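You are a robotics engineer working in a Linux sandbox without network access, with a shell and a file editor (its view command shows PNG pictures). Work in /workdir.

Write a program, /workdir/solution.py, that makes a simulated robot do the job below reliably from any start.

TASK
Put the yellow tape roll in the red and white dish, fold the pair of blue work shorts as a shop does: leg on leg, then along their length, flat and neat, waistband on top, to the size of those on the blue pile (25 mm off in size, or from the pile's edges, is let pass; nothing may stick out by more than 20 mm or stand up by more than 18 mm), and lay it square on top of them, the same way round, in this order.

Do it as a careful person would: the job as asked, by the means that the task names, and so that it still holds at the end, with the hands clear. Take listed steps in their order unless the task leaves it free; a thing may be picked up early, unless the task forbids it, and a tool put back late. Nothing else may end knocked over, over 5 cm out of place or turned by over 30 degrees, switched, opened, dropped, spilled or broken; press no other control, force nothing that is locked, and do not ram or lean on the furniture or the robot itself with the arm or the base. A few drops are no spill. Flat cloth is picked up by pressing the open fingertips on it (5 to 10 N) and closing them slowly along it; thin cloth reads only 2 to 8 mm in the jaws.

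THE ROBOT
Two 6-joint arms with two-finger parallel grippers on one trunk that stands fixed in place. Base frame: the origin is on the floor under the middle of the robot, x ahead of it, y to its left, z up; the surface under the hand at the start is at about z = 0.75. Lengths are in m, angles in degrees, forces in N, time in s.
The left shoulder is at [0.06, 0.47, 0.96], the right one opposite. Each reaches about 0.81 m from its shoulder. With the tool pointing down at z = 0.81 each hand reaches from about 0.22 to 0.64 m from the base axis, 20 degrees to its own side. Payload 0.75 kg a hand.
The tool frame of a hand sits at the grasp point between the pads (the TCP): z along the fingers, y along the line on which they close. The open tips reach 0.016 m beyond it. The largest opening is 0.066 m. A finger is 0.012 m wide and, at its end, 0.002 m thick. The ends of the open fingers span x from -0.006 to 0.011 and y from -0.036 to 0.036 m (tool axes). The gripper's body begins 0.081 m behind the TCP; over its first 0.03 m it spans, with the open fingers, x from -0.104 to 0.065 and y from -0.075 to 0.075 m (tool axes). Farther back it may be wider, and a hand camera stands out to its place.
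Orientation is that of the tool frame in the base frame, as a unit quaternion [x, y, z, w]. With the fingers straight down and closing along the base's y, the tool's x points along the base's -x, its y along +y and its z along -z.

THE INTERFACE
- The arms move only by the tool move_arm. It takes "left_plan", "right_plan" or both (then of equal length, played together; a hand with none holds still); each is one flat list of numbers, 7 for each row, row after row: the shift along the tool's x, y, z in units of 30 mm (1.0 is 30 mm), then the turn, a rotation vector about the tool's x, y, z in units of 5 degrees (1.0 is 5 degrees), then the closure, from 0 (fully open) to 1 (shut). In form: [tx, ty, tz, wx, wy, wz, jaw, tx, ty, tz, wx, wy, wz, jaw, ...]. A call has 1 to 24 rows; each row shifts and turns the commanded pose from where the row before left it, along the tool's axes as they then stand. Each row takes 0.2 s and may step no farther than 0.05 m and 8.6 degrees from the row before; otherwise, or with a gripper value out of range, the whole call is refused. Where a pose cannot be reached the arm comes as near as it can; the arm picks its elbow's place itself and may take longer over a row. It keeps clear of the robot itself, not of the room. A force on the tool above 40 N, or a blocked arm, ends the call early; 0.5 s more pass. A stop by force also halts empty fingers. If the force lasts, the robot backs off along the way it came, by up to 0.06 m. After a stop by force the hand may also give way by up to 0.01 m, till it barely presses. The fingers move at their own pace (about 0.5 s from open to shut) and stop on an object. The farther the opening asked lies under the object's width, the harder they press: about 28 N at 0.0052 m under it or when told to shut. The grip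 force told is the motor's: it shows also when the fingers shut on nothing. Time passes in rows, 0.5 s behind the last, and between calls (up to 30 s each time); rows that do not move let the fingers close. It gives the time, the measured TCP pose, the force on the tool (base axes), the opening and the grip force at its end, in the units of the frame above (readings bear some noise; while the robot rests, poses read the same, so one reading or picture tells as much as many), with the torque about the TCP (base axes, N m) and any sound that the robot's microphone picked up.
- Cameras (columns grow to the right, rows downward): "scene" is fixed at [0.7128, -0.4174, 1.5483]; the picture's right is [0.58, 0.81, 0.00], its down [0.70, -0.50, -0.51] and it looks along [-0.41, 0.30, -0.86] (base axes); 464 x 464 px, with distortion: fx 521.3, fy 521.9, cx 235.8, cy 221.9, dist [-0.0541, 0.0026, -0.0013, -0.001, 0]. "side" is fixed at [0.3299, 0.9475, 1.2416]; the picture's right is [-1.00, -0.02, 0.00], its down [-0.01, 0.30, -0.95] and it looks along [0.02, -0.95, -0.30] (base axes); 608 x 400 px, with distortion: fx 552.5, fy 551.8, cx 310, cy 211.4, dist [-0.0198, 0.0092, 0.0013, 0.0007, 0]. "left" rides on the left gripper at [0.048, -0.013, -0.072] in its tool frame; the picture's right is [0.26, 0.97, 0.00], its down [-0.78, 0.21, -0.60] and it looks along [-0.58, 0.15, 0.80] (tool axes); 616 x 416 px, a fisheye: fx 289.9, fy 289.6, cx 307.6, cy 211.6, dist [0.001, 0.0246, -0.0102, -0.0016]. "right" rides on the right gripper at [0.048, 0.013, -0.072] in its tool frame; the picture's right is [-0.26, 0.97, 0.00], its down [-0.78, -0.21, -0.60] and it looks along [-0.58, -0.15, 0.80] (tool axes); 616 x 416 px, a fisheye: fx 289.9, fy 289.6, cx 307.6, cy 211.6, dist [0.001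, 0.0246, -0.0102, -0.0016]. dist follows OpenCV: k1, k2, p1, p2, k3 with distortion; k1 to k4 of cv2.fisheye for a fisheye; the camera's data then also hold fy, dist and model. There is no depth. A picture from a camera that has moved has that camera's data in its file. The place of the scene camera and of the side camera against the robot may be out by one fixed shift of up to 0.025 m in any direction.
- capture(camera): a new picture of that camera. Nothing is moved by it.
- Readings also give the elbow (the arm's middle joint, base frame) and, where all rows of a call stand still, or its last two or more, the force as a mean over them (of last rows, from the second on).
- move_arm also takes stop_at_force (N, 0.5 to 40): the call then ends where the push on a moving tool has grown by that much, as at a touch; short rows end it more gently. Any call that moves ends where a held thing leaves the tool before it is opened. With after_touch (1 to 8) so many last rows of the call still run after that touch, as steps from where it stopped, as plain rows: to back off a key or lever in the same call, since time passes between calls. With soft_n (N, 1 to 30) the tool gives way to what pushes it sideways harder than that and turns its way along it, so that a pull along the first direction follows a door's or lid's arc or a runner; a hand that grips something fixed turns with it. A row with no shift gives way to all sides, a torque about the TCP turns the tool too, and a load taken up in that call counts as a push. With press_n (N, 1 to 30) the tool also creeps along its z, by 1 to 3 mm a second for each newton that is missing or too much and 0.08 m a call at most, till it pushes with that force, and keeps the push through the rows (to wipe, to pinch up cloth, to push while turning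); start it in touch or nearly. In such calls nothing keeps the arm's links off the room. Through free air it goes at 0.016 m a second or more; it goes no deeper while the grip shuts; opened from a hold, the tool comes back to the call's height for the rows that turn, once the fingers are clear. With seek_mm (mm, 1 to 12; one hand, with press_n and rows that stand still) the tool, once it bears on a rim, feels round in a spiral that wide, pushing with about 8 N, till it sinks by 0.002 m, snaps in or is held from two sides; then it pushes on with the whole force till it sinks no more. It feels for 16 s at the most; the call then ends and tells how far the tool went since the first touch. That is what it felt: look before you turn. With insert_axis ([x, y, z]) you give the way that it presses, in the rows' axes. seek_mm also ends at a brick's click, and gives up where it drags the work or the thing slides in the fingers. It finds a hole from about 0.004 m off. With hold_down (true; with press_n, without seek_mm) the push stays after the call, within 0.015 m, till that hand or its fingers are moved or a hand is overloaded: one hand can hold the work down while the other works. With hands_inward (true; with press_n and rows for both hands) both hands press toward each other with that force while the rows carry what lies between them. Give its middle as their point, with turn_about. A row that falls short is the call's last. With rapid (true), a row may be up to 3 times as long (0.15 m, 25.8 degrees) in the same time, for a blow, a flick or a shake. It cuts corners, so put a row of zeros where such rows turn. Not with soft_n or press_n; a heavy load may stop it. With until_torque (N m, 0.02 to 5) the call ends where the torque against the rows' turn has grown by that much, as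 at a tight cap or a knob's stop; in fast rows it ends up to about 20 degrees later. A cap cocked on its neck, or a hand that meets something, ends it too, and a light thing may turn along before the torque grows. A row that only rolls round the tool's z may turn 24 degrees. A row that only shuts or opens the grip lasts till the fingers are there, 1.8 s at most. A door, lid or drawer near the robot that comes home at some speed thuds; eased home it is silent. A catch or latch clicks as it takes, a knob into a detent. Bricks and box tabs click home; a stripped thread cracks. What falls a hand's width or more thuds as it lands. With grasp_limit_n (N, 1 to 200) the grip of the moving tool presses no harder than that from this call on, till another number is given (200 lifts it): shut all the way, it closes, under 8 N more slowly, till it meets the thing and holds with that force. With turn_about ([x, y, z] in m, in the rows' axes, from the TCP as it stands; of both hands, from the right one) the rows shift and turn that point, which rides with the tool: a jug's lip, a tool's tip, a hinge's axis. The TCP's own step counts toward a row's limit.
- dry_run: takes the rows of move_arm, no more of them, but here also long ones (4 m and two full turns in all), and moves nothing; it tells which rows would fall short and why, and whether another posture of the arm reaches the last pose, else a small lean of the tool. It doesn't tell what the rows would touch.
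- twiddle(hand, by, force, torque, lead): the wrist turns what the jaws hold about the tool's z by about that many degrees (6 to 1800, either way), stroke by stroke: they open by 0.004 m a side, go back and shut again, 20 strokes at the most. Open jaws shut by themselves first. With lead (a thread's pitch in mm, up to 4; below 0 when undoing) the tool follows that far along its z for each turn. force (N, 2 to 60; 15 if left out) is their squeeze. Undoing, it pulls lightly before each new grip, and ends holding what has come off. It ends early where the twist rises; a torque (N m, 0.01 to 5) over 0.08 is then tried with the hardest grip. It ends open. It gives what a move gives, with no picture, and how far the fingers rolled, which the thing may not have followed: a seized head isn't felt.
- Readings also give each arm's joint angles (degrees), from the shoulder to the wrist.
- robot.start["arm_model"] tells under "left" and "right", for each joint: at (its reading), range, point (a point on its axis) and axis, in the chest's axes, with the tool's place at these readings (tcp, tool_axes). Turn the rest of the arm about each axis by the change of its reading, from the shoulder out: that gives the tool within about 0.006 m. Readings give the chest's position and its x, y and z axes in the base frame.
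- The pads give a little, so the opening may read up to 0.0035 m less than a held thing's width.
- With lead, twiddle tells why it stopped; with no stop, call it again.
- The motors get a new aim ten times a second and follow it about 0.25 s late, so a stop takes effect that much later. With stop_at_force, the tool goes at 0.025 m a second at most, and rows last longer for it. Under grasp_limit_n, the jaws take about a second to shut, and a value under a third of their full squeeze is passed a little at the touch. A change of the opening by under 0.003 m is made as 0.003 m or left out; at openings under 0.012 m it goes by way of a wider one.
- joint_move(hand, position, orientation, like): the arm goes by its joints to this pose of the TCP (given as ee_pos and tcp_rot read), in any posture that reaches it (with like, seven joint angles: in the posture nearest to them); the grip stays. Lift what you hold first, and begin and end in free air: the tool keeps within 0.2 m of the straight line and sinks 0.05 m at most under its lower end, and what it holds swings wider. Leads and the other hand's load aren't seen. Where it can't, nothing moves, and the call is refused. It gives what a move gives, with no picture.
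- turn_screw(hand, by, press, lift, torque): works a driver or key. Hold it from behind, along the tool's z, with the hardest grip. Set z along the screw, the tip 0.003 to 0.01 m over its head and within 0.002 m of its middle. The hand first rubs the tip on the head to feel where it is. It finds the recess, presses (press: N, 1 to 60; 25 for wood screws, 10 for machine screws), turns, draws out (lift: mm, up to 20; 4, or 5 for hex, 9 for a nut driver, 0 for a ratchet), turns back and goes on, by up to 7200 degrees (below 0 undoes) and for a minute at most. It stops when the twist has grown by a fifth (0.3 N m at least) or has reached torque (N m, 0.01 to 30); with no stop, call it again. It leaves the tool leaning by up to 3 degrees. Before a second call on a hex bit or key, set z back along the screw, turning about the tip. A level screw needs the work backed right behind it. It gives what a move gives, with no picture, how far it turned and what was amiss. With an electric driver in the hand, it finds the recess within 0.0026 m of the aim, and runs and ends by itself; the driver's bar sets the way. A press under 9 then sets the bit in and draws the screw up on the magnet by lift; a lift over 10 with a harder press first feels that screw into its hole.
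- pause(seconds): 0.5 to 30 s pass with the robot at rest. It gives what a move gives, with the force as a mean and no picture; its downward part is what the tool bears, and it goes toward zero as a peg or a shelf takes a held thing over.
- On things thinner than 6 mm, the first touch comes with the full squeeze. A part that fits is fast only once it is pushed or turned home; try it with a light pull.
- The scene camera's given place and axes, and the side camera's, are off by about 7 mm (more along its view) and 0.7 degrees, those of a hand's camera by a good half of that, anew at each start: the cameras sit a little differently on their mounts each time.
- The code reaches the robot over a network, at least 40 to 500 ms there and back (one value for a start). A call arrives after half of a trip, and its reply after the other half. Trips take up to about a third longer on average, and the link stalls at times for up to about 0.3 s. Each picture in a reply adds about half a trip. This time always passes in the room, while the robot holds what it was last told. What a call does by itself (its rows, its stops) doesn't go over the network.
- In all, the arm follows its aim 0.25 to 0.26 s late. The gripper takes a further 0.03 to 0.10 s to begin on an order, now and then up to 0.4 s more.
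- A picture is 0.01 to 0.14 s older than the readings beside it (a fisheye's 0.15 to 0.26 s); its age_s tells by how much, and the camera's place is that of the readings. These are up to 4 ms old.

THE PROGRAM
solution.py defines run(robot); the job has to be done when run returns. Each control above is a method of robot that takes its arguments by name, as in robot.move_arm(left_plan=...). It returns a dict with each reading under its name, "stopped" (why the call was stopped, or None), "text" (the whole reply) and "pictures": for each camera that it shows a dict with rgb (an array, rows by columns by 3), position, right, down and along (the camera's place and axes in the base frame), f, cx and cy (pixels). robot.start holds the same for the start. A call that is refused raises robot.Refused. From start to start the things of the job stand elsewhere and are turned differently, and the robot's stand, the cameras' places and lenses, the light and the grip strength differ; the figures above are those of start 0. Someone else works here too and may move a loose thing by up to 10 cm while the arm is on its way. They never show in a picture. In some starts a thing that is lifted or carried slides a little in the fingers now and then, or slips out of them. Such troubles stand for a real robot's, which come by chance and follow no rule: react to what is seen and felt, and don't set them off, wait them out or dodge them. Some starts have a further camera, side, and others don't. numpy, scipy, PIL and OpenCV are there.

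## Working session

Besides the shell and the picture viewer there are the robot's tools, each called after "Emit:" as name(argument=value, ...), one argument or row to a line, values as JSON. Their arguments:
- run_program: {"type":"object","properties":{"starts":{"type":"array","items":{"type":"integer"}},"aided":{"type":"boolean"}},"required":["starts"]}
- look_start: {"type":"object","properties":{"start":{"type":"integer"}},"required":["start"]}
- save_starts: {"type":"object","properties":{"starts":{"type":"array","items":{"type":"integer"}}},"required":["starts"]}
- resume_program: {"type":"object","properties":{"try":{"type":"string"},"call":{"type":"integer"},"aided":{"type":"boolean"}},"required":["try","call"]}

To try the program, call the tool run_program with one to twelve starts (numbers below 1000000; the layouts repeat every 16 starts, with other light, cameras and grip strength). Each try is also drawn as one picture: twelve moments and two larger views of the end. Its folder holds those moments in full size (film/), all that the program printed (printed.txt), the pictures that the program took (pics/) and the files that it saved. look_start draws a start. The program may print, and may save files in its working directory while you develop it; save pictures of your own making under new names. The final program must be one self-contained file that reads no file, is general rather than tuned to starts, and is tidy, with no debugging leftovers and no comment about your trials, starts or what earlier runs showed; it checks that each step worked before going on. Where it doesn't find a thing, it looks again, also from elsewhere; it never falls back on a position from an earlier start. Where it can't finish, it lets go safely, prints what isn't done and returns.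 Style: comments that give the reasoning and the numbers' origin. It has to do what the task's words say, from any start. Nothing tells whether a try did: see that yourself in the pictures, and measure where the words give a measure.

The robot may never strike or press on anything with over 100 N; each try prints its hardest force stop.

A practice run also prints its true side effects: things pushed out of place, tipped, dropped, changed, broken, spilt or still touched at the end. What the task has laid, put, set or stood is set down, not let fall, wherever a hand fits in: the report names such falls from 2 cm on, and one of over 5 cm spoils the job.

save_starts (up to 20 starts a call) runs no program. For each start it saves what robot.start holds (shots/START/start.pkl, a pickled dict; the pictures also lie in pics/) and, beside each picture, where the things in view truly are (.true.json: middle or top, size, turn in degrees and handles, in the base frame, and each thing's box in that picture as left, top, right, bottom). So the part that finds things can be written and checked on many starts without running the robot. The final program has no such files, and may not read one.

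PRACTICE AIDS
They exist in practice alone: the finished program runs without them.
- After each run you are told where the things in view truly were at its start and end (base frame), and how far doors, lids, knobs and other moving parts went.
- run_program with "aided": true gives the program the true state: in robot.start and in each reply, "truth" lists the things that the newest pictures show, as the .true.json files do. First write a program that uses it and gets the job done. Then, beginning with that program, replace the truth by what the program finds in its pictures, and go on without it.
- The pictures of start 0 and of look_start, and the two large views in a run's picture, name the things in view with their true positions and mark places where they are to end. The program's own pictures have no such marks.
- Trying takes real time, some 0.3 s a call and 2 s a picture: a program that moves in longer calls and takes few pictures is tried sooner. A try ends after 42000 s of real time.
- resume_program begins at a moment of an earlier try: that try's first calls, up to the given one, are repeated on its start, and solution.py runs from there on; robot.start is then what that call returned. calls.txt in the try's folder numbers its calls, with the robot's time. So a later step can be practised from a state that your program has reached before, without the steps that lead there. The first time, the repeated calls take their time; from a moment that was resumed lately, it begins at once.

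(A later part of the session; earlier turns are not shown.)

```bash
cd /workdir; cat src/a_base.py; cat dev/hook.py; cat tmp/gap.py
```

```text
"""Put the tape roll in the dish, fold the shorts and lay them on the pile.

Lengths are in m and angles in degrees; headings count from the base's x toward its y.
"""
import re

import cv2
import numpy as np
from scipy.optimize import least_squares
from scipy.spatial.transform import Rotation

HANDS = ('left', 'right')
SHOULDER = {'left': np.array([0.06, 0.47, 0.96]), 'right': np.array([0.06, -0.47, 0.96])}
TABLE = 0.75
OPEN = 0.066         # largest opening
TIP = 0.016          # the fingertips reach this far beyond the TCP
WRIST = 0.2          # from the wrist's axis to the TCP
REACH = 0.582        # shoulder to wrist; the links add up to 0.606, the rest keeps the elbow bent
UP = np.array([0.0, 0.0, 1.0])


class Failed(Exception):
    """A step did not work, even when it was tried again."""


# ---------------------------------------------------------------- geometry

def unit(heading):
    return np.array([np.cos(np.radians(heading)), np.sin(np.radians(heading))])


def heading_of(vector):
    return np.degrees(np.arctan2(vector[1], vector[0]))


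def wrap(angle):
    return (angle + 180) % 360 - 180


def turned(points, angle):
    c, s = unit(angle)
    return np.asarray(points, float) @ np.array([[c, s], [-s, c]])


def xyz(xy, z=0.0):
    return np.array([xy[0], xy[1], z])


def rotation(vector):
    return Rotation.from_rotvec(vector).as_matrix()


def leaning(lean, toward):
    """The rotation that swings downward fingers by `lean` toward a heading."""
    return rotation(xyz(unit(toward - 90)) * np.radians(lean))


def tool(yaw, lean=0.0, toward=None):
    """Fingers down, the camera looking toward `yaw` and the jaws closing across that heading."""
    down = rotation(UP * np.radians(yaw)) @ np.diag([-1.0, 1.0, -1.0])
    return leaning(lean, yaw if toward is None else toward) @ down


def in_reach(hand, position, axes, reach=REACH):
    return np.linalg.norm(position - WRIST * axes[:, 2] - SHOULDER[hand]) <= reach


def reaching(hand, position, axes, toward=None, reach=REACH):
    """The pose with the fingers leaning, away from the shoulder if not told, just as far as the reach needs."""
    position = np.array(position, float)
    toward = heading_of(position - SHOULDER[hand]) if toward is None else toward
    for lean in range(65):
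        leant = leaning(lean, toward) @ axes
        if in_reach(hand, position, leant, reach):
            break
    return position, leant


def tips_at(point, axes, side=0.0):
    """The pose that puts the fingertips on a point; their middle lies 3 mm along the tool's x."""
    return point - axes @ [0.003, side, TIP], axes


def raised(pose, height):
    return pose[0] + height * UP, pose[1]


def trailing(axis, step, length):
    """The heading of a cloth's axis after its front was drawn by a step: it swings into line like a trailer."""
    way = heading_of(step)
    lag = np.tan(np.radians(wrap(way - axis)) / 2) * np.exp(-np.linalg.norm(step) / length)
    return way - 2 * np.degrees(np.arctan(lag))


class Frame:
    """A place and a heading on the table."""

    def __init__(self, origin, angle):
        self.origin = np.array(origin[:2], float)
        self.angle = float(angle)

    def to_base(self, points):
        return self.origin + turned(points, self.angle)

    def to_own(self, points):
        return turned(np.asarray(points, float) - self.origin, -self.angle)

    def at(self, u, v, z):
        return xyz(self.to_base([u, v]), z)


class Shape:
    """An outline, counter-clockwise in its own frame, and the heights of its bottom and top."""

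    def __init__(self, corners, bottom, top):
        self.corners = np.array(corners, float)
        self.heights = (bottom, top)
        sides = np.diff(self.corners, axis=0)
        self.lengths = np.linalg.norm(sides, axis=1)
        self.along = sides / self.lengths[:, None]
        self.normals = turned(self.along, -90)

    def nearest(self, points, normals):
        """For each edge point: the nearest side that faces its way, and the distance to it."""
        offsets = points[:, None] - self.corners[:-1]
        run = np.clip((offsets * self.along).sum(2), 0, self.lengths)
        distance = np.linalg.norm(offsets - run[..., None] * self.along, axis=2)
        distance[normals @ self.normals.T < 0.6] = 1.0
        return distance.argmin(1), distance.min(1)

    def coverage(self, points, within=0.012):
        """The length of outline that has edge points near it."""
        marks = np.concatenate([start + np.arange(0.005, length, 0.01)[:, None] * along
                                for start, length, along in zip(self.corners, self.lengths, self.along)])
        if not len(points):
            return 0.0
        return 0.01 * np.sum(np.linalg.norm(marks[:, None] - points, axis=2).min(1) < within)


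# ---------------------------------------------------------------- the things' shapes
# The outlines were traced in the hand cameras' pictures. In the shorts' frame u runs from the
# middle of the hem to the waistband and v to the left of that.

LENGTH = 0.48
HEM = 0.317          # half width at the hem
WAIST = 0.194        # half width at the waistband
SIDE = np.array([(0, HEM), (0.168, 0.299), (0.188, 0.283), (0.215, 0.283), (0.28, 0.268),
                 (0.34, 0.247), (0.40, 0.217), (0.44, 0.195), (LENGTH, WAIST)])
INSEAM = np.array([(0.188, 0), (0.181, 0.010), (0.165, 0.018), (0, 0.036)])
RIGHT_HALF = np.vstack([INSEAM, SIDE, [(LENGTH, 0)]]) * [1, -1]
SHORTS = Shape(np.vstack([RIGHT_HALF, RIGHT_HALF[-2::-1] * [1, -1]]), 0.752, 0.754)
LOWER_HALF = Shape(np.vstack([[(0, -0.1)], SIDE * [1, -1], [(LENGTH, -0.08)]]), 0.752, 0.754)
STRIP = Shape(np.vstack([RIGHT_HALF, RIGHT_HALF[:1]]), 0.752, 0.758)
# The two corners that are picked up, each with its origin in the corner.
HEM_CORNER = Shape([(0.07, -0.0075), (0, 0), (0, -0.05)], 0.752, 0.754)
WAIST_CORNER = Shape([(0, -0.08), (0, 0), (-0.04, 0.001), (-0.08, 0.023), (-0.14, 0.053)], 0.752, 0.758)
# Folded, the origin is where the two folds meet; u runs to the waistband, the notch is at -v.
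FOLDED = np.array([(0, 0), (0, -0.285), (0.034, -0.299), (0.202, -0.317), (0.202, -0.215),
                   (0.238, -0.195), (0.278, -0.194), (0.278, 0), (0, 0)])
PILE_TOP = 0.782
PILE = Shape([(0.006, -0.004), (-0.006, -0.274), (0.005, -0.286), (0.04, -0.297), (0.175, -0.306),
              (0.197, -0.286), (0.197, -0.212), (0.22, -0.201), (0.267, -0.196), (0.272, -0.003),
              (0.006, -0.004)], 0.754, 0.778)
PILE_CORNER = Shape([(0.16, -0.006), (0.006, -0.006), (0.003, -0.12)], 0.754, 0.78)
HEAP = Shape(FOLDED, 0.756, 0.8)   # the pile with the new pair on it
# Where the waistband meets the middle fold; that stays on the table while the other end is held.
BAND_CORNER = Shape([(0.278, -0.17), (0.278, 0), (0.14, 0)], 0.753, 0.762)

TAPE_RADII = (0.017, 0.031)
TAPE_HEIGHT = 0.019
DISH_RADIUS = 0.06
DISH_RIM = 0.785
DISH_FLOOR = 0.758



# ================================================================ practice only
import pickle as _pickle, inspect as _inspect, time as _time, traceback as _tb
np.set_printoptions(precision=3, suppress=True, linewidth=200)
_LOG = []; _T = {}; _T0 = _time.time(); _ARMS = []
def dbg(*a):
    with open('dbg.txt', 'a') as f: print(*a, file=f)
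_LOW = ('send', 'move', 'settle', 'grip', 'shut', 'press', 'look', 'move_arm', 'capture', 'pause', '_where', 'wrapped', '<listcomp>', '<dictcomp>', '<genexpr>', 'snap')
def _where():
    f = _inspect.currentframe(); names = []
    while f is not None and f.f_code.co_name in _LOW: names.append(f.f_code.co_name); f = f.f_back
    return '%s:%d' % (f.f_code.co_name, f.f_lineno), names[-1]
class _Proxy:
    def __init__(s, robot): s.r = robot; s.start = robot.start; s.Refused = robot.Refused; s.last = robot.start; s.n = 0; s.tag = None; s.note(robot.start)
    def note(s, r):
        for o in r.get('truth', []):
            if o['name'].startswith('folded') and o['centre'][2] < 0.766: continue
            _T[o['name']] = o
    def move_arm(s, **kw):
        r = s.last = s.r.move_arm(**kw); s.n += 1; w, how = _where()
        opts = {k: v for k, v in kw.items() if not k.endswith('_plan')}
        _LOG.append(('move ' + w, {k: v for k, v in r.items() if k != 'text'}, opts))
        for h in HANDS:
            if h + '_plan' in kw:
                p = np.array(r[h + '_ee_pos']); d = np.round((p - _ARMS[-1].aim[h][0]) * 1000).astype(int) if _ARMS else ''
                dbg('%3d t=%.1f(%d) %s %s %s n=%d p=%s d=%s F=%s w=%.4f g=%.0f %s %s' % (s.n, r['t'], _time.time() - _T0, w, how, h[0].upper(), len(kw[h + '_plan']) // 7, p, d, np.round(r[h + '_contact_force']).astype(int), r[h + '_gripper_width'], r[h + '_grip_force'], ' '.join('%s=%s' % (k, np.round(v, 2)) for k, v in opts.items()), ('STOP ' + str(r['stopped'])[:70]) if r['stopped'] else ' '.join('SHORT %s %s' % (k[:5], v) for k, v in r.items() if 'out of reach' in k)))
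        return r
    def pause(s, **kw): s.n += 1; s.last = s.r.pause(**kw); return s.last
    def capture(s, camera):
        r = s.r.capture(camera=camera); s.n += 1; s.note(r); tag = s.tag or _where()[0]
        r = dict(r, state={k: v for k, v in s.last.items() if k not in ('pictures', 'text')})
        if _ARMS: r['twist'] = _ARMS[-1].twist(camera, _ARMS[-1].place(camera)) if camera in HANDS else _ARMS[-1].scene_error
        _LOG.append(('cap %s %s' % (camera, tag), r))
        o = [o for o in r.get('truth', []) if o['name'] == 'pair of blue work shorts']
        dbg('%3d cap %s %s' % (s.n, camera, tag), *(('corners', o[0]['own_corners'], 'top', o[0]['top_z'], 'neck', o[0].get('neck'), 'ext', o[0].get('corners')) if o else ()))
        return r
def snap(arms, tag, *cams):
    arms.robot.tag = tag
    for c in cams:
        try: arms.robot.capture(camera=c)
        except arms.robot.Refused: pass
    arms.robot.tag = None
_init = Arms.__init__
def _new_init(self, robot): _init(self, robot); _ARMS.append(self)
Arms.__init__ = _new_init
_fit = fit_shape
def fit_shape(views, shape, guess, *a, **k):
    f, seen = _fit(views, shape, guess, *a, **k)
    name = ([n for n, v in globals().items() if v is shape] + ['?'])[0]
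    dbg('    fit', name, 'guess', guess.origin, '%.1f' % guess.angle, '->', f.origin, '%.1f' % f.angle, 'seen %.2f' % seen, *['%s w=%s dp=%s' % (v.camera, np.round(np.degrees(v.error[:3]), 1), np.round(v.error[3:] * 1000)) for v in views])
    return f, seen
def _finder(fn, name):
    def wrapped(view, *a, **k):
        p = fn(view, *a, **k); t = _T.get(name)
        dbg('    find', name, view.camera, p, '' if p is None or t is None else 'err %s' % np.round((p - t['centre'][:2]) * 1000))
        return p
    return wrapped
find_tape = _finder(find_tape, 'yellow tape roll'); find_dish = _finder(find_dish, 'red and white dish')
_TAPES = [(0.468,-0.373),(0.492,-0.317),(0.426,-0.334),(0.533,-0.314),(0.529,-0.353),(0.545,-0.309),(0.515,-0.305),(0.46,-0.39),(0.447,-0.381),(0.459,-0.309),(0.472,-0.365),(0.499,-0.321),(0.495,-0.333),(0.482,-0.406),(0.553,-0.302),(0.499,-0.348)]
def _layout():
    o = _T.get('yellow tape roll')
    return 0 if o is None else int(np.argmin([np.hypot(o['centre'][0] - x, o['centre'][1] - y) for x, y in _TAPES]))
def _wrap_run(body):
    def run(robot):
        p = _Proxy(robot)
        try: body(p)
        except Exception: dbg(_tb.format_exc()); print(_tb.format_exc()[-300:])
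        finally: _pickle.dump(_LOG, open('log.pkl', 'wb'))
    return run
import sys; sys.path.insert(0,'dev')
from off import *
rows=[]
for run in (27,29,30,31,34):
  for s in starts(run):
    try: L=log(run,s)
    except Exception: continue
    i=[k for k,e in enumerate(L) if e[0].startswith('move fold_along_length')]
    if len(i)<3: continue
    c=[k for k,e in enumerate(L[:i[0]]) if e[0].startswith('move') and e[1]['left_gripper_width']<0.02 and e[1]['right_gripper_width']<0.02 and k>i[0]-8]
    ks=[i[0]-1]+i[:3]
    st=[L[k][1] for k in ks]
    tip=lambda r,h:np.array(r[h+'_ee_pos'])
    gap=[np.linalg.norm(tip(r,'left')-tip(r,'right'))*1000 for r in st]
    w=lambda h:[r[h+'_gripper_width']*1000 for r in st]
    d=tip(st[2],'left')-tip(st[2],'right'); d/=np.linalg.norm(d)
    F=[np.array(st[2][h+'_contact_force'])@d for h in HANDS]
    rows.append((min(w('left')[2],w('right')[2]),'%d/%d gap %s dz %.0f L %s R %s F %s'%(run,s,np.round(gap),1000*(tip(st[2],'left')-tip(st[2],'right'))[2],np.round(w('left'),1),np.round(w('right'),1),np.round(F))))
for r in sorted(rows): print(r[1])
```

```bash
cd /workdir; cat src/b_vision.py
```

```text
# ---------------------------------------------------------------- pictures

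# A hull round one finger in the tool's axes, with y counted outward from its pad.
FINGER = np.array([(-0.006, 0, TIP), (0.011, 0, TIP), (-0.006, 0.003, TIP), (0.011, 0.003, TIP),
                   (0.022, 0, -0.05), (-0.028, 0, -0.055), (-0.028, 0.025, -0.05),
                   (0.022, 0.028, -0.035), (0.03, 0.032, -0.075), (-0.028, 0, -0.081)])


class View:
    """One picture. The camera truly stands turned about `pivot` and shifted from where it is told.

    `error` holds that turn (a rotation vector in the base's axes) and the shift, `doubt` the
    standard deviation of each of the six numbers.
    """

    def __init__(self, camera, picture, error, doubt, hand_pose=None, opening=OPEN):
        self.camera = camera
        self.told = np.array(picture['position'], float)
        self.axes = np.array([picture['right'], picture['down'], picture['along']], float)
        self.lens = np.array([[picture['f'], 0, picture['cx']],
                              [0, picture.get('fy', picture['f']), picture['cy']], [0, 0, 1]], float)
        self.fisheye = picture.get('model') == 'fisheye'
        self.distortion = np.array(picture.get('dist', np.zeros(5)), float)
        self.pivot = self.told if hand_pose is None else hand_pose[0]
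        self.error = np.array(error, float)
        self.doubt = np.array(doubt, float)
        self.rgb = cv2.GaussianBlur(np.asarray(picture['rgb'], np.float32), (0, 0), 0.8)
        self.clear = np.ones(self.rgb.shape[:2], np.uint8)
        if hand_pose is not None:
            self.hide_fingers(hand_pose, opening)
        red, green, blue = np.moveaxis(self.rgb, 2, 0)
        # Ratios don't change with the light: the cloth has about +0.15, the wood -0.15 to -0.35
        # and the grey robot about 0. Only the tape has far more green than its red and blue.
        self.blueness = (blue - red) / (blue + red + 12)
        self.yellowness = (2 * green - red - blue) / (red + 10)
        self.cloth = (self.blueness > 0.06) & (blue - red > 7) & (green > red) & (green < 1.05 * blue)

    def hide_fingers(self, hand_pose, opening):
        position, axes = hand_pose
        hidden = np.zeros_like(self.clear)
        share = np.linspace(0, 1, 9)[:, None, None, None]   # the fisheye bends the hull's edges
        for side in (-1, 1):
            hull = (FINGER + [0, opening / 2, 0]) * [1, side, 1]
            points = (hull[:, None] * share + hull[None] * (1 - share)).reshape(-1, 3)
            pixels = self.pixels(position + points @ axes.T - self.told)
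            cv2.fillConvexPoly(hidden, cv2.convexHull(pixels.astype(np.int32)), 1)
        rows, columns = np.indices(hidden.shape)
        in_circle = np.hypot(columns - self.lens[0, 2], rows - self.lens[1, 2]) < 1.03 * self.lens[0, 0]
        self.clear = ((cv2.dilate(hidden, np.ones((17, 17), np.uint8)) == 0) & in_circle).astype(np.uint8)

    def pixels(self, directions):
        """Where directions, in the base's axes as they are told, fall in the picture."""
        x, y, z = np.moveaxis(directions @ self.axes.T, -1, 0)
        k = self.distortion
        if self.fisheye:
            radius = np.hypot(x, y) + 1e-12
            angle = np.minimum(np.arctan2(radius, z), 1.5)
            scale = angle * np.polyval([k[3], k[2], k[1], k[0], 1], angle ** 2) / radius
            x, y = x * scale, y * scale
        else:
            x, y = x / np.maximum(z, 1e-3), y / np.maximum(z, 1e-3)
            r2 = np.minimum(x * x + y * y, 2)
            scale = np.polyval([k[4], k[1], k[0], 1], r2)
            x, y = (x * scale + 2 * k[2] * x * y + k[3] * (r2 + 2 * x * x),
                    y * scale + k[2] * (r2 + 2 * y * y) + 2 * k[3] * x * y)
        return np.stack([x, y], -1) * np.diag(self.lens)[:2] + self.lens[:2, 2]

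    def directions(self, pixels):
        undistort = cv2.fisheye.undistortPoints if self.fisheye else cv2.undistortPoints
        flat = undistort(np.asarray(pixels, float).reshape(-1, 1, 2), self.lens, self.distortion).reshape(-1, 2)
        rays = np.c_[flat, np.ones(len(flat))] @ self.axes
        return rays / np.linalg.norm(rays, axis=1)[:, None]

    def place(self, error):
        turn = rotation(error[:3])
        return self.pivot + turn @ (self.told - self.pivot) + error[3:], turn

    def on_plane(self, directions, height, error):
        centre, turn = self.place(error)
        rays = directions @ turn.T
        return centre[:2] + rays[:, :2] * ((height - centre[2]) / np.minimum(rays[:, 2], -0.05))[:, None]

    def sample(self, image, pixels):
        """Values of an image at pixels (any shape of at least two axes); 0 outside the picture."""
        pixels = np.asarray(pixels, np.float32)
        grid = pixels if pixels.ndim == 3 else pixels[:, None]
        values = cv2.remap(image.astype(np.float32), grid[..., 0], grid[..., 1], cv2.INTER_LINEAR)
        return values if pixels.ndim == 3 else values[:, 0]

    def plane_pixels(self, xs, ys, height):
        """Where a grid on a level plane (rows along x, columns along y) falls in the picture."""
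        centre, turn = self.place(self.error)
        x, y = np.meshgrid(xs, ys, indexing='ij')
        return self.pixels((np.stack([x, y, np.full_like(x, height)], -1) - centre) @ turn)

    def edges(self):
        """Directions to where cloth borders on wood, and to points just inside those."""
        mask = cv2.morphologyEx(self.cloth.astype(np.uint8), cv2.MORPH_OPEN, np.ones((3, 3), np.uint8))
        contours, _ = cv2.findContours(mask, cv2.RETR_LIST, cv2.CHAIN_APPROX_NONE)
        border = [contour[::3, 0] for contour in contours if len(contour) > 60]
        if not border:
            return np.zeros((0, 3)), np.zeros((0, 3))
        border = np.concatenate(border).astype(np.float32)
        soft = cv2.GaussianBlur(mask.astype(np.float32), (0, 0), 2.5)
        out = -np.c_[self.sample(cv2.Sobel(soft, -1, 1, 0), border), self.sample(cv2.Sobel(soft, -1, 0, 1), border)]
        out /= np.linalg.norm(out, axis=1)[:, None] + 1e-6
        # Wood is warmer and brighter in red than the cloth, even in its shadow; the arms are darker.
        red_out, red_in = (self.sample(self.rgb[..., 0], border + step * out) for step in (6, -3))
        wood = (self.sample(self.blueness, border + 6 * out) < -0.07) & (red_out > np.maximum(60, 1.05 * red_in))
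        seen = np.minimum(self.sample(self.clear, border), self.sample(self.clear, border + 7 * out)) > 0.99
        edge = self.directions(border + 0.5 * out)
        # Rays flatter than 20 degrees are too coarse, and they reach the room beyond the table.
        keep = wood & seen & (edge[:, 2] < -0.34)
        return edge[keep], self.directions(border - 2 * out)[keep]


def mount_error(view, hand_pose, opening):
    """How far a hand's camera sits from its told place, in the tool's axes; None if that isn't clear.

    It is up to 8 mm off, and the two fingertips are marks at known places that show it.
    """
    position, axes = hand_pose
    rows, columns = np.indices(view.clear.shape)
    pixels, light = np.stack([columns, rows], -1), view.rgb.max(2)
    corners, found = [], []
    for side in (-1, 1):
        # The fingertip's corner on the camera's side, and a point farther up the finger.
        corners.append(position + axes @ [0.008, side * (opening / 2 + 0.001), TIP] - view.told)
        tip, shank = view.pixels(corners[-1] + np.array([(0, 0, 0), (-0.005, side * 0.0125, -0.03)]) @ axes.T)
        near = np.linalg.norm(pixels - tip, axis=2) < 32
        finger = np.percentile(light[np.linalg.norm(pixels - shank, axis=2) < 20], 70)
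        dark = near & (light < finger + 0.35 * (np.percentile(light[near], 75) - finger))
        count, labels, sizes, _ = cv2.connectedComponentsWithStats(dark.astype(np.uint8))
        if count < 2:
            return None
        points = pixels[labels == 1 + sizes[1:, cv2.CC_STAT_AREA].argmax()]
        ahead = points @ (tip - shank) / np.linalg.norm(tip - shank)
        found.append(points[ahead > ahead.max() - 1.5].mean(0))
    fit = least_squares(lambda shift: np.ravel(view.pixels(corners - axes @ shift) - found), np.zeros(3), x_scale=0.001)
    return fit.x if np.abs(fit.fun).max() < 2.5 and np.abs(fit.x).max() < 0.012 else None


class Border:
    """The cloth's edge points of one view, for fitting a shape to them."""

    def __init__(self, view, shape):
        self.view = view
        self.rays, inside = view.edges()
        bottom, top = shape.heights
        points = view.on_plane(self.rays, bottom, view.error)
        # A step in the picture is drawn out along the line of sight; undoing that gives the normal.
        sight = points - view.place(view.error)[0][:2]
        distance = np.linalg.norm(sight, axis=1)[:, None] + 1e-9
        step = points - view.on_plane(inside, bottom, view.error)
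        step -= sight / distance * ((step * sight / distance).sum(1) * (1 - self.rays[:, 2] ** 2))[:, None]
        self.normals = step / (np.linalg.norm(step, axis=1)[:, None] + 1e-9)
        # Against the table a near side shows its foot and a far side its top.
        self.heights = np.where((self.normals * sight).sum(1) < 0, bottom, top)
        # Cloth lies within some 2 mm of its outline, and a pixel covers more from far and flat.
        self.noise = 0.002 + 0.003 * (view.told[2] - TABLE) / self.rays[:, 2] ** 2

    def points(self, error=None):
        return self.view.on_plane(self.rays, self.heights, self.view.error if error is None else error)


def search_shape(views, shape, guess, reach, swing):
    """The frame within `reach` and `swing` of the guess at which most edge points lie on the shape."""
    borders = [Border(view, shape) for view in views]
    points = np.concatenate([border.points() for border in borders])
    normals = np.concatenate([border.normals for border in borders])
    middle = shape.corners.mean(0)
    size = np.linalg.norm(shape.corners - middle, axis=1).max()
    centre = guess.to_base(middle)
    near = np.flatnonzero(np.linalg.norm(points - centre, axis=1) < size + 1.5 * reach)
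    near = near[::max(1, len(near) // 120)]
    step = reach / 5
    best_score, best = 0.0, guess
    if not len(near):
        return best
    shifts = step * np.stack(np.meshgrid(range(-5, 6), range(-5, 6)), -1).reshape(-1, 2)
    for angle in guess.angle + np.linspace(-swing, swing, 9):
        own = turned(points[near] - centre - shifts[:, None], -angle) + middle
        _, distance = shape.nearest(own.reshape(-1, 2), np.tile(turned(normals[near], -angle), (len(shifts), 1)))
        scores = np.maximum(0, 1 - distance.reshape(len(shifts), -1) / (1.5 * step)).sum(1)
        if scores.max() > best_score:
            best_score = scores.max()
            best = Frame(centre + shifts[scores.argmax()] - turned(middle, angle), angle)
    return best


def fit_shape(views, shape, guess, slack=(0.05, 20.0), first=0.03):
    """Fit the shape's frame and each view's error to the edge points; give the frame and the length seen.

    A known flat shape fixes a camera's tilt and its place against the shape, and two cameras a
    known way apart fix the heading too. `slack` is how far the frame may be from the guess, and
    `first` how far off the outline a point may be and still count at the beginning.
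    """
    borders = [Border(view, shape) for view in views]
    prior = np.concatenate([guess.origin, [guess.angle]] + [view.error for view in views])
    doubt = np.concatenate([[slack[0], slack[0], slack[1]]] + [view.doubt for view in views])
    x = prior.copy()

    def own_points(x, i):
        return Frame(x, x[2]).to_own(borders[i].points(x[3 + 6 * i:9 + 6 * i]))

    for scale in np.geomspace(first, 0.004, 16):
        matrix, vector = np.eye(len(x)), (prior - x) / doubt
        for i, border in enumerate(borders):
            points = own_points(x, i)
            side, distance = shape.nearest(points, turned(border.normals, -x[2]))
            normals = shape.normals[side]
            miss = ((points - shape.corners[side]) * normals).sum(1)
            # Neighbouring points err together, so four of them count as one.
            weight = 0.25 / border.noise ** 2 / (1 + (distance / np.maximum(scale, border.noise)) ** 2) ** 3
            slopes = np.zeros((len(points), len(x)))
            for j in [0, 1, 2, *range(3 + 6 * i, 9 + 6 * i)]:
                nudged = x.copy()
                nudged[j] += 1e-3 * doubt[j]
                slopes[:, j] = ((own_points(nudged, i) - points) * normals).sum(1) / 1e-3
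            matrix += slopes.T @ (slopes * weight[:, None])
            vector -= slopes.T @ (weight * miss)
        x += np.linalg.solve(matrix, vector) * doubt
    left_in_doubt = np.sqrt(np.diag(np.linalg.inv(matrix))) * doubt
    matched = []
    for i, (view, border) in enumerate(zip(views, borders)):
        view.error, view.doubt = x[3 + 6 * i:9 + 6 * i], left_in_doubt[3 + 6 * i:9 + 6 * i]
        points = own_points(x, i)
        matched.append(points[shape.nearest(points, turned(border.normals, -x[2]))[1] < 0.012])
    return Frame(x, x[2]), shape.coverage(np.concatenate(matched))


def find_circle(view, height, steps, near, reach, hidden=False):
    """The middle of a round thing within `reach` of `near`, or None.

    Each step is an image, two radii and the least by which the image is higher at the first radius
    than at the second. All have to hold on most of the 24 spokes that are in sight.
    """
    cell, margin = 0.002, 40
    span = np.arange(-int(reach / cell) - margin, int(reach / cell) + margin + 1) * cell
    pixels = view.plane_pixels(near[0] + span, near[1] + span, height)
    seen = view.sample(np.where(hidden, 0, view.clear), pixels) > 0.99

    def on_spokes(array, radius):
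        starts = [np.round(radius * unit(angle) / cell).astype(int) + margin for angle in range(0, 360, 15)]
        size = len(span) - 2 * margin
        return np.array([array[row:row + size, column:column + size] for row, column in starts])

    valid, agreeing, score = True, True, 0
    for image, high, low, least in steps:
        flat = cv2.GaussianBlur(view.sample(image, pixels), (0, 0), 0.8)
        contrast = (on_spokes(flat, high) - on_spokes(flat, low)) / least
        valid = valid & on_spokes(seen, high) & on_spokes(seen, low)
        agreeing = agreeing & (contrast > 1)
        score = score + np.clip(contrast, -1, 8)
    count, agreeing = valid.sum(0), (agreeing & valid).sum(0)
    score = (score * valid).sum(0) / np.sqrt(np.maximum(count, 1)) * (agreeing >= np.maximum(7, 0.6 * count))
    if score.max() <= 0:
        return None
    row, column = np.unravel_index(score.argmax(), score.shape)
    return np.array([near[0] + span[row + margin], near[1] + span[column + margin]])


def find_tape(view, near, reach):
    """A yellow ring, less yellow both inside and outside."""
    inner, outer = TAPE_RADII
    steps = [(view.yellowness, inner + 0.004, inner - 0.004, 0.04), (view.yellowness, outer - 0.004, outer + 0.005, 0.04)]
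    return find_circle(view, TABLE + TAPE_HEIGHT + 0.003, steps, near, reach)


def find_dish(view, near, reach):
    """A disc that is whiter than the wood round it, inside a thin red rim. The roll may hide part of it."""
    red, green, _ = np.moveaxis(view.rgb, 2, 0)
    redness = (red - green) / (red + green + 12)
    white = np.where(view.cloth | (view.rgb.sum(2) < 200), -0.3, view.blueness)
    steps = [(white, DISH_RADIUS - 0.011, DISH_RADIUS + 0.005, 0.03), (redness, DISH_RADIUS, DISH_RADIUS - 0.008, 0.012)]
    roll = cv2.dilate((view.yellowness > 0.15).astype(np.uint8), np.ones((7, 7), np.uint8)) > 0
    return find_circle(view, DISH_RIM, steps, near, reach, roll)
```

```bash
cd /workdir; python3 tmp/gap.py 2>&1 | cut -c1-150 | awk 'NR<=14 || NR%4==0'; ls runs | tail -8; ls runs/044_start180; sed -n 88,104p runs/044_start180/calls.txt | cut -c1-200
```

```text
31/126 gap [211. 209. 208. 204.] dz -8 L [9.5 9.5 2.3 2.3] R [6.8 6.8 6.1 6.1] F [ -9. -19.]
27/78 gap [211. 210. 206. 207.] dz -10 L [3.6 3.6 3.6 3.6] R [6.8 6.8 4.8 4.8] F [ -9. -17.]
27/69 gap [211. 210. 206. 207.] dz -12 L [7.6 7.6 6.9 6.4] R [6.7 6.4 4.1 4.1] F [ -7. -16.]
30/110 gap [214. 211. 203. 206.] dz -7 L [11.2  9.6  4.2  4.2] R [6.1 6.1 5.1 5.1] F [ -8. -18.]
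34/174 gap [201. 208. 200. 210.] dz -6 L [7.2 7.2 6.4 6.4] R [6.8 6.8 4.8 4.8] F [-10. -18.]
29/84 gap [213. 212. 207. 206.] dz -6 L [7.4 7.4 6.8 6.3] R [6.1 6.3 5.3 5.3] F [ -7. -18.]
31/116 gap [200. 204. 208. 202.] dz -6 L [7.4 7.2 6.6 6.2] R [10.9 10.9  5.4  5.3] F [-1. -3.]
29/94 gap [208. 205. 200. 209.] dz -10 L [8.1 7.8 6.4 6.1] R [6.1 6.1 5.5 5.5] F [ -9. -18.]
31/112 gap [210. 211. 206. 206.] dz -6 L [7.6 7.4 6.8 6.5] R [7.4 7.2 5.5 5.3] F [ -6. -17.]
34/142 gap [201. 203. 197. 209.] dz -4 L [6.3 6.3 6.  5.7] R [6.  6.  5.5 5.5] F [ -5. -15.]
29/83 gap [213. 213. 207. 204.] dz -9 L [7.  7.  5.9 5.6] R [10.  10.   5.6  5.6] F [ -6. -19.]
34/147 gap [195. 206. 202. 201.] dz -8 L [7.6 7.6 6.8 6. ] R [6.4 6.  5.6 5.6] F [-7. -4.]
30/85 gap [203. 204. 204. 206.] dz -12 L [6.8 6.8 6.5 6.1] R [7.2 7.2 5.7 5.7] F [ -8. -15.]
31/89 gap [209. 210. 209. 205.] dz -8 L [7.5 7.5 6.9 6.3] R [6.9 6.9 5.7 5.4] F [ -6. -16.]
30/96 gap [212. 210. 206. 206.] dz -2 L [8.6 8.6 6.8 6.5] R [10.4 10.1  5.8  5.8] F [ -7. -16.]
30/111 gap [210. 210. 206. 208.] dz -4 L [6.5 6.5 6.  6. ] R [7.8 7.8 6.5 6.5] F [ -7. -17.]
34/158 gap [210. 210. 201. 209.] dz -9 L [6.3 6.3 6.3 6. ] R [7.5 7.2 6.  6. ] F [ -7. -18.]
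30/103 gap [210. 207. 208. 204.] dz -7 L [6.6 6.6 6.1 6. ] R [7.5 7.5 6.5 6.5] F [ -4. -18.]
30/109 gap [202. 209. 206. 205.] dz -5 L [8.2 8.2 7.  6.2] R [7.4 7.4 6.2 6.2] F [-8. -6.]
34/135 gap [212. 208. 207. 204.] dz -3 L [7.8 7.8 6.7 6.7] R [7.8 7.6 6.2 5.9] F [ -2. -14.]
27/68 gap [214. 211. 208. 204.] dz -9 L [8.4 8.4 7.6 7.2] R [7.6 7.6 6.4 6.2] F [ -6. -18.]
29/80 gap [212. 211. 208. 205.] dz -4 L [7.2 7.2 6.4 6.4] R [8.  8.  6.4 6.4] F [ -5. -16.]
34/143 gap [212. 209. 208. 206.] dz -2 L [7.3 7.3 6.7 6.4] R [8.1 8.1 6.4 6.4] F [ -1. -17.]
29/87 gap [207. 209. 205. 206.] dz 0 L [6.8 6.8 6.5 6.1] R [7.1 7.1 6.5 6.5] F [-2. -5.]
30/108 gap [211. 210. 206. 206.] dz -9 L [8.5 8.5 7.4 7.3] R [8.3 8.2 6.7 6.7] F [ -7. -18.]
044_start184
044_start185
044_start186
045_start180
046_start180
047_start180
048_start180
049_start180
calls.txt
film.png
printed.txt
solution.py
88 134.6 s move_arm
89 135.6 s move_arm
90 136.8 s move_arm
91 138.5 s move_arm
92 140.1 s move_arm
93 143.1 s move_arm
94 144.1 s move_arm
95 146.0 s move_arm
96 147.8 s move_arm
97 153.2 s move_arm
98 156.8 s move_arm
99 158.0 s move_arm
100 159.8 s move_arm
101 162.1 s move_arm
102 162.3 s capture
103 162.8 s capture
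104 166.7 s move_arm
```

```bash
cd /workdir; for r in 046 047 048 049; do echo == $r; cat runs/${r}_*/printed.txt | cut -c1-200; done; cat dev/off.py | head -60
```

```text
== 046
uv [array([200., -27.]), array([ 212., -230.])]
920 w [6.8, 9.1] g [17, 16] gap 208 z [np.float64(0.917), np.float64(0.915)] lean [12, 18]
hung w [6.4, 8.1] g [17, 16] gap 215 z [np.float64(1.039), np.float64(1.047)] lean [47, 19]
laid w [6.2, 8.1] g [16, 16] gap 203 z [np.float64(0.795), np.float64(0.794)] lean [14, 23]
== 047
uv [array([200., -27.]), array([ 212., -230.])]
920 w [6.8, 9.1] g [17, 17] gap 196 z [np.float64(0.917), np.float64(0.915)] lean [12, 18]
s4 w [6.4, 8.3] g [17, 16] gap 201 z [np.float64(1.04), np.float64(1.041)] lean [47, 20]
   hems [[0.409, -0.05, 0.851], [0.426, -0.09, 0.817]]
laid w [6.2, 8.5] g [16, 16] gap 202 z [np.float64(0.793), np.float64(0.799)] lean [14, 23]
   laid [[104, -289], [170, -306], [263, -184], [258, -188], [250, 3]]
== 048
uv [array([200., -27.]), array([ 212., -230.])]
920 w [6.8, 9.1] g [17, 16] gap 208 z [np.float64(0.917), np.float64(0.915)] lean [12, 18]
s4 w [6.4, 7.9] g [17, 17] gap 216 z [np.float64(1.039), np.float64(1.044)] lean [47, 19]
   hems [[0.418, -0.06, 0.849], [0.528, 0.109, 0.752]]
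laid w [6.2, 7.9] g [17, 17] gap 202 z [np.float64(0.795), np.float64(0.798)] lean [14, 23]
   laid [[127, -293], [154, -92], [289, -63], [258, -175], [238, 19]]
== 049
uv [array([200., -27.]), array([ 212., -230.])]
920 w [6.8, 9.1] g [17, 16] gap 208 z [np.float64(0.917), np.float64(0.916)] lean [12, 19]
s1 w [6.6, 8.7] g [17, 16] gap 212 z [np.float64(1.043), np.float64(1.04)] lean [14, 27]
   hems [[0.499, -0.115, 0.842], [0.53, -0.112, 0.816]]
s4 w [6.4, 7.9] g [17, 17] gap 213 z [np.float64(1.037), np.float64(1.045)] lean [47, 19]
   hems [[0.428, -0.067, 0.849], [0.563, 0.096, 0.752]]
"""offline helpers: load the program's vision on logged pictures"""
import sys,pickle,glob,json,numpy as np,cv2,time
exec(open('/workdir/src/a_base.py').read()+open('/workdir/src/b_vision.py').read())
np.set_printoptions(precision=1,suppress=True,linewidth=200)
def log(run,s): return pickle.load(open(f'/workdir/runs/{int(run):03d}_start{s}/log.pkl','rb'))
def starts(run): return sorted(int(d.split('start')[1]) for d in glob.glob(f'/workdir/runs/{int(run):03d}_start*'))
def entry(L,cam,tag): return [e for e in L if e[0]==f'cap {cam} {tag}'][-1]
def view(L,cam,tag,error=np.zeros(6),sd=4.0):
    r=entry(L,cam,tag)[1]; st=r['state']
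    if cam in HANDS: return View(cam,r['pictures'][cam],error,[np.radians(sd)]*3+[0.004]*3,(np.array(st[cam+'_ee_pos']),Rotation.from_quat(st[cam+'_tcp_rot']).as_matrix()),st[cam+'_gripper_width'])
    return View(cam,r['pictures'][cam],error,[np.radians(0.8)]*3+[0.015]*3)
def truths(L,name): return [o for e in L for o in e[1].get('truth',[]) if o['name']==name]
def pile_truth(L):
    o=max(truths(L,'folded pair of blue work shorts'),key=lambda o:o['centre'][2]); a=o['yaw_deg' if 'yaw_deg' in o else [k for k in o if 'turn' in k or 'yaw' in k][0]]+90
    return Frame(np.array(o['centre'][:2])+turned([-0.139,0.1585],a),a)
```

```bash
cd /workdir; cat tmp/fin.py; cat tmp/ev35.py | head -50; cat tmp/ev44.py | cut -c1-220 | head -30; python3 tmp/ev44.py | cut -c1-200
```

```text
# usage: fin.py run : final state in the pile's frame (mm), heights along the way
import sys,re; sys.path.insert(0,'dev')
from off import *
run=int(sys.argv[1]); mm=lambda a:np.round(np.array(a)*1000).astype(int).tolist()
for s in starts(run):
    try: L=log(run,s)
    except Exception: print(s,'no log'); continue
    txt=open(f'runs/{run:03d}_start{s}/dbg.txt').read()
    S=[(e[0].split()[2].split(':')[0],o) for e in L if e[0].startswith('cap') for o in e[1].get('truth',[]) if o['name'].startswith('pair')]
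    P=[o for o in truths(L,'folded pair of blue work shorts') if o['centre'][2]>0.77]
    fr=lambda o:Frame(np.array(o['centre'][:2])+turned([-0.139,0.1585],o['yaw']+90),o['yaw']+90)
    p0,p=fr(P[0]),fr(P[-1]); o=S[-1][1]
    m=re.findall(r"fit PILE guess .*? -> \[ *([\d.]+) +([\d.]+) *\] (-?[\d.]+) seen [\d.]+ left",txt)
    f=Frame(list(map(float,m[-1][:2])),float(m[-1][2]))
    var=re.search('variant(.*)',txt); 
    print('==',s,var.group(1) if var else '','pile moved',mm(np.array(P[-1]['centre'][:2])-P[0]['centre'][:2]),P[-1]['yaw']-P[0]['yaw'],'fit err',mm(p0.to_own(f.to_base((0.139,-0.158)))-(0.139,-0.158)),'%.1f'%(f.angle-p0.angle), 'FAILED '+txt.strip().split('\n')[-1] if 'Traceback' in txt else '')
    own=lambda q:mm(np.r_[p.to_own(q[:2]),q[2]-0.782])
    print('   ext',[own(q) for q in o['corners']],'hemL,R',*[own(q) for q in o['own_corners'][:2]],'waistR,L',*[own(q) for q in o['own_corners'][2:]],'neck',own(o['neck']))
    seq=[]
    for t,o in S:
        if t in('released','find_strip'): x='%s %d/%d'%(t[:6],*mm([o['own_corners'][3][2]-0.75,o['top_z']-0.75]))
        elif t in('placed','end') or t.startswith('pat'): x='%s %d/%d'%(t,*mm([o['own_corners'][3][2]-0.782,o['top_z']-0.782]))
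        else: continue
        if x not in seq: seq.append(x)
    print('   ',', '.join(seq))
import sys; sys.path.insert(0,'dev'); sys.path.insert(0,'tmp')
from off import *
mm=lambda a:np.round(np.array(a)*1000).astype(int).tolist()
P0=[(0.358,0.531,-88),(0.389,0.516,-90),(0.372,0.513,-86),(0.395,0.512,-87),(0.386,0.521,-89),(0.364,0.53,-84),(0.373,0.54,-89),(0.353,0.547,-89),(0.421,0.521,-91),(0.362,0.539,-89),(0.463,0.52,-90),(0.454,0.536,-94),(0.376,0.515,-90),(0.385,0.527,-88),(0.49,0.53,-84),(0.442,0.519,-85)]
fr=lambda p:Frame(np.array(p[:2])+turned([-0.139,0.1585],p[2]+90),p[2]+90)
# start: middle, hemL, hemR, waistR, waistL, neck, top pair
D={104:[(0.384,0.565,0.79),(0.433,0.383,0.784),(0.463,0.402,0.787),(0.545,0.503,0.786),(0.529,0.503,0.797),(0.54,0.697,0.791),(0.403,0.534,-88)],
105:[(0.344,0.566,0.79),(0.402,0.392,0.783),(0.418,0.39,0.787),(0.501,0.509,0.787),(0.487,0.51,0.797),(0.497,0.702,0.787),(0.362,0.539,-89)],
106:[(0.453,0.538,0.791),(0.511,0.362,0.783),(0.541,0.366,0.78),(0.599,0.467,0.787),(0.575,0.468,0.8),(0.604,0.659,0.798),(0.463,0.52,-90)],
107:[(0.437,0.555,0.79),(0.481,0.369,0.788),(0.509,0.381,0.786),(0.595,0.497,0.785),(0.576,0.49,0.793),(0.594,0.68,0.794),(0.454,0.536,-94)],
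114:[(0.35,0.537,0.79),(0.408,0.376,0.784),(0.442,0.372,0.787),(0.522,0.483,0.787),(0.497,0.492,0.803),(0.499,0.678,0.787),(0.372,0.513,-86)],
118:[(0.32,0.589,0.79),(0.381,0.41,0.796),(0.424,0.441,0.788),(0.476,0.545,0.785),(0.461,0.522,0.794),(0.462,0.716,0.798),(0.342,0.557,-84)],
125:[(0.335,0.572,0.79),(0.406,0.397,0.788),(0.435,0.417,0.786),(0.49,0.526,0.786),(0.485,0.519,0.796),(0.478,0.713,0.798),(0.356,0.545,-83)],
129:[(0.379,0.539,0.79),(0.446,0.362,0.781),(0.474,0.39,0.782),(0.535,0.488,0.784),(0.524,0.474,0.791),(0.528,0.667,0.793),(0.389,0.516,-90)],
140:[(0.362,0.539,0.79),(0.421,0.354,0.782),(0.459,0.387,0.787),(0.51,0.483,0.784),(0.511,0.471,0.795),(0.513,0.665,0.793),(0.376,0.515,-90)],
144:[(0.339,0.556,0.79),(0.387,0.371,0.776),(0.411,0.382,0.793),(0.498,0.506,0.785),(0.486,0.504,0.797),(0.483,0.699,0.791),(0.358,0.531,-88)],
151:[(0.331,0.567,0.79),(0.368,0.382,0.78),(0.409,0.399,0.791),(0.49,0.517,0.785),(0.482,0.507,0.794),(0.485,0.701,0.801),(0.351,0.548,-89)],
190:[(0.47,0.567,0.79),(0.53,0.369,0.788),(0.564,0.399,0.788),(0.622,0.537,0.785),(0.615,0.512,0.79),(0.607,0.706,0.799),(0.489,0.53,-84)]}
def report(D):
    for s,d in D.items():
        p=fr(d[-1]); own=lambda q:mm(np.r_[p.to_own(q[:2]),q[2]-0.782])
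        print(s,'L%d'%(s%16),'drag',mm(np.linalg.norm(np.subtract(d[-1][:2],P0[s%16][:2]))),'mid',own(d[0])[:2],'hem',own(d[1]),own(d[2]),'waist',own(d[3]),own(d[4]),'neck',own(d[5]))
if __name__=='__main__': report(D)
import sys; sys.path.insert(0,'tmp')
from ev35 import *
D44={175:[(0.423,0.535,0.79),(0.482,0.356,0.781),(0.537,0.398,0.787),(0.576,0.488,0.785),(0.573,0.48,0.794),(0.566,0.672,0.797),(0.442,0.519,-85)],
176:[(0.336,0.563,0.79),(0.382,0.385,0.784),(0.415,0.389,0.788),(0.495,0.505,0.787),(0.483,0.508,0.798),(0.485,0.701,0.788),(0.357,0.531,-88)],
177:[(0.378,0.542,0.79),(0.445,0.37,0.791),(0.477,0.391,0.783),(0.533,0.493,0.783),(0.521,0.475,0.79),(0.524,0.67,0.794),(0.389,0.516,-90)],
178:[(0.363,0.543,0.791),(0.419,0.376,0.784),(0.476,0.391,0.781),(0.523,0.493,0.783),(0.509,0.505,0.798),(0.498,0.689,0.792),(0.372,0.513,-86)],
179:[(0.381,0.533,0.791),(0.437,0.362,0.786),(0.453,0.353,0.787),(0.551,0.49,0.784),(0.535,0.487,0.797),(0.529,0.681,0.796),(0.395,0.512,-87)],
180:[(0.374,0.535,0.791),(0.351,0.344,0.751),(0.517,0.438,0.752),(0.562,0.552,0.773),(0.452,0.4,0.793),(0.519,0.582,0.793),(0.385,0.522,-89)],
181:[(0.35,0.555,0.79),(0.422,0.372,0.772),(0.451,0.393,0.786),(0.509,0.538,0.785),(0.499,0.506,0.79),(0.478,0.701,0.797),(0.364,0.53,-84)],
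182:[(0.362,0.573,0.791),(0.44,0.391,0.789),(0.471,0.432,0.788),(0.513,0.545,0.786),(0.5,0.506,0.791),(0.499,0.693,0.801),(0.373,0.54,-89)],
183:[(0.322,0.569,0.79),(0.361,0.391,0.781),(0.394,0.395,0.788),(0.465,0.484,0.787),(0.459,0.496,0.801),(0.488,0.68,0.79),(0.353,0.547,-89)],
184:[(0.401,0.551,0.79),(0.45,0.37,0.783),(0.476,0.374,0.789),(0.56,0.491,0.786),(0.544,0.497,0.799),(0.557,0.685,0.796),(0.419,0.523,-91)],
185:[(0.34,0.559,0.79),(0.387,0.377,0.774),(0.418,0.388,0.789),(0.501,0.513,0.788),(0.486,0.494,0.797),(0.493,0.69,0.794),(0.362,0.539,-89)],
186:[(0.446,0.553,0.79),(0.512,0.389,0.783),(0.539,0.394,0.787),(0.601,0.48,0.788),(0.58,0.491,0.798),(0.6,0.678,0.786),(0.463,0.52,-90)]}
if __name__=='__main__': report(D44)
175 L15 drag 0 mid [121, -141] hem [165, -324, -1] [223, -287, 5] waist [270, -201, 3] [266, -209, 12] neck [276, -17, 15]
176 L0 drag 1 mid [119, -126] hem [159, -305, 2] [192, -302, 6] waist [276, -189, 5] [264, -186, 16] neck [273, 7, 6]
177 L1 drag 0 mid [128, -132] hem [195, -304, 9] [227, -284, 1] waist [283, -182, 1] [271, -200, 8] neck [274, -4, 12]
178 L2 drag 0 mid [132, -128] hem [176, -298, 2] [234, -287, -1] waist [288, -189, 1] [275, -176, 16] neck [277, 8, 10]
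179 L3 drag 0 mid [126, -137] hem [173, -310, 4] [189, -320, 5] waist [294, -189, 2] [277, -191, 15] neck [282, 3, 14]
180 L4 drag 1 mid [128, -145] hem [102, -336, -31] [270, -245, -30] waist [316, -132, -9] [204, -282, 11] neck [274, -101, 11]
181 L5 drag 0 mid [128, -132] hem [180, -322, -10] [211, -304, 4] waist [284, -166, 3] [271, -196, 8] neck [270, 0, 15]
182 L6 drag 0 mid [129, -125] hem [203, -309, 7] [235, -268, 6] waist [279, -156, 4] [265, -195, 9] neck [268, -8, 19]
183 L7 drag 0 mid [108, -136] hem [144, -315, -1] [177, -311, 6] waist [250, -223, 5] [244, -211, 19] neck [276, -28, 8]
184 L8 drag 3 mid [121, -131] hem [173, -311, 1] [199, -306, 7] waist [281, -188, 4] [264, -182, 17] neck [274, 6, 14]
185 L9 drag 0 mid [117, -138] hem [161, -321, -8] [192, -310, 7] waist [278, -187, 6] [262, -206, 15] neck [273, -10, 12]
186 L10 drag 0 mid [122, -125] hem [188, -290, 1] [215, -284, 5] waist [277, -198, 6] [256, -188, 16] neck [276, 0, 4]
```

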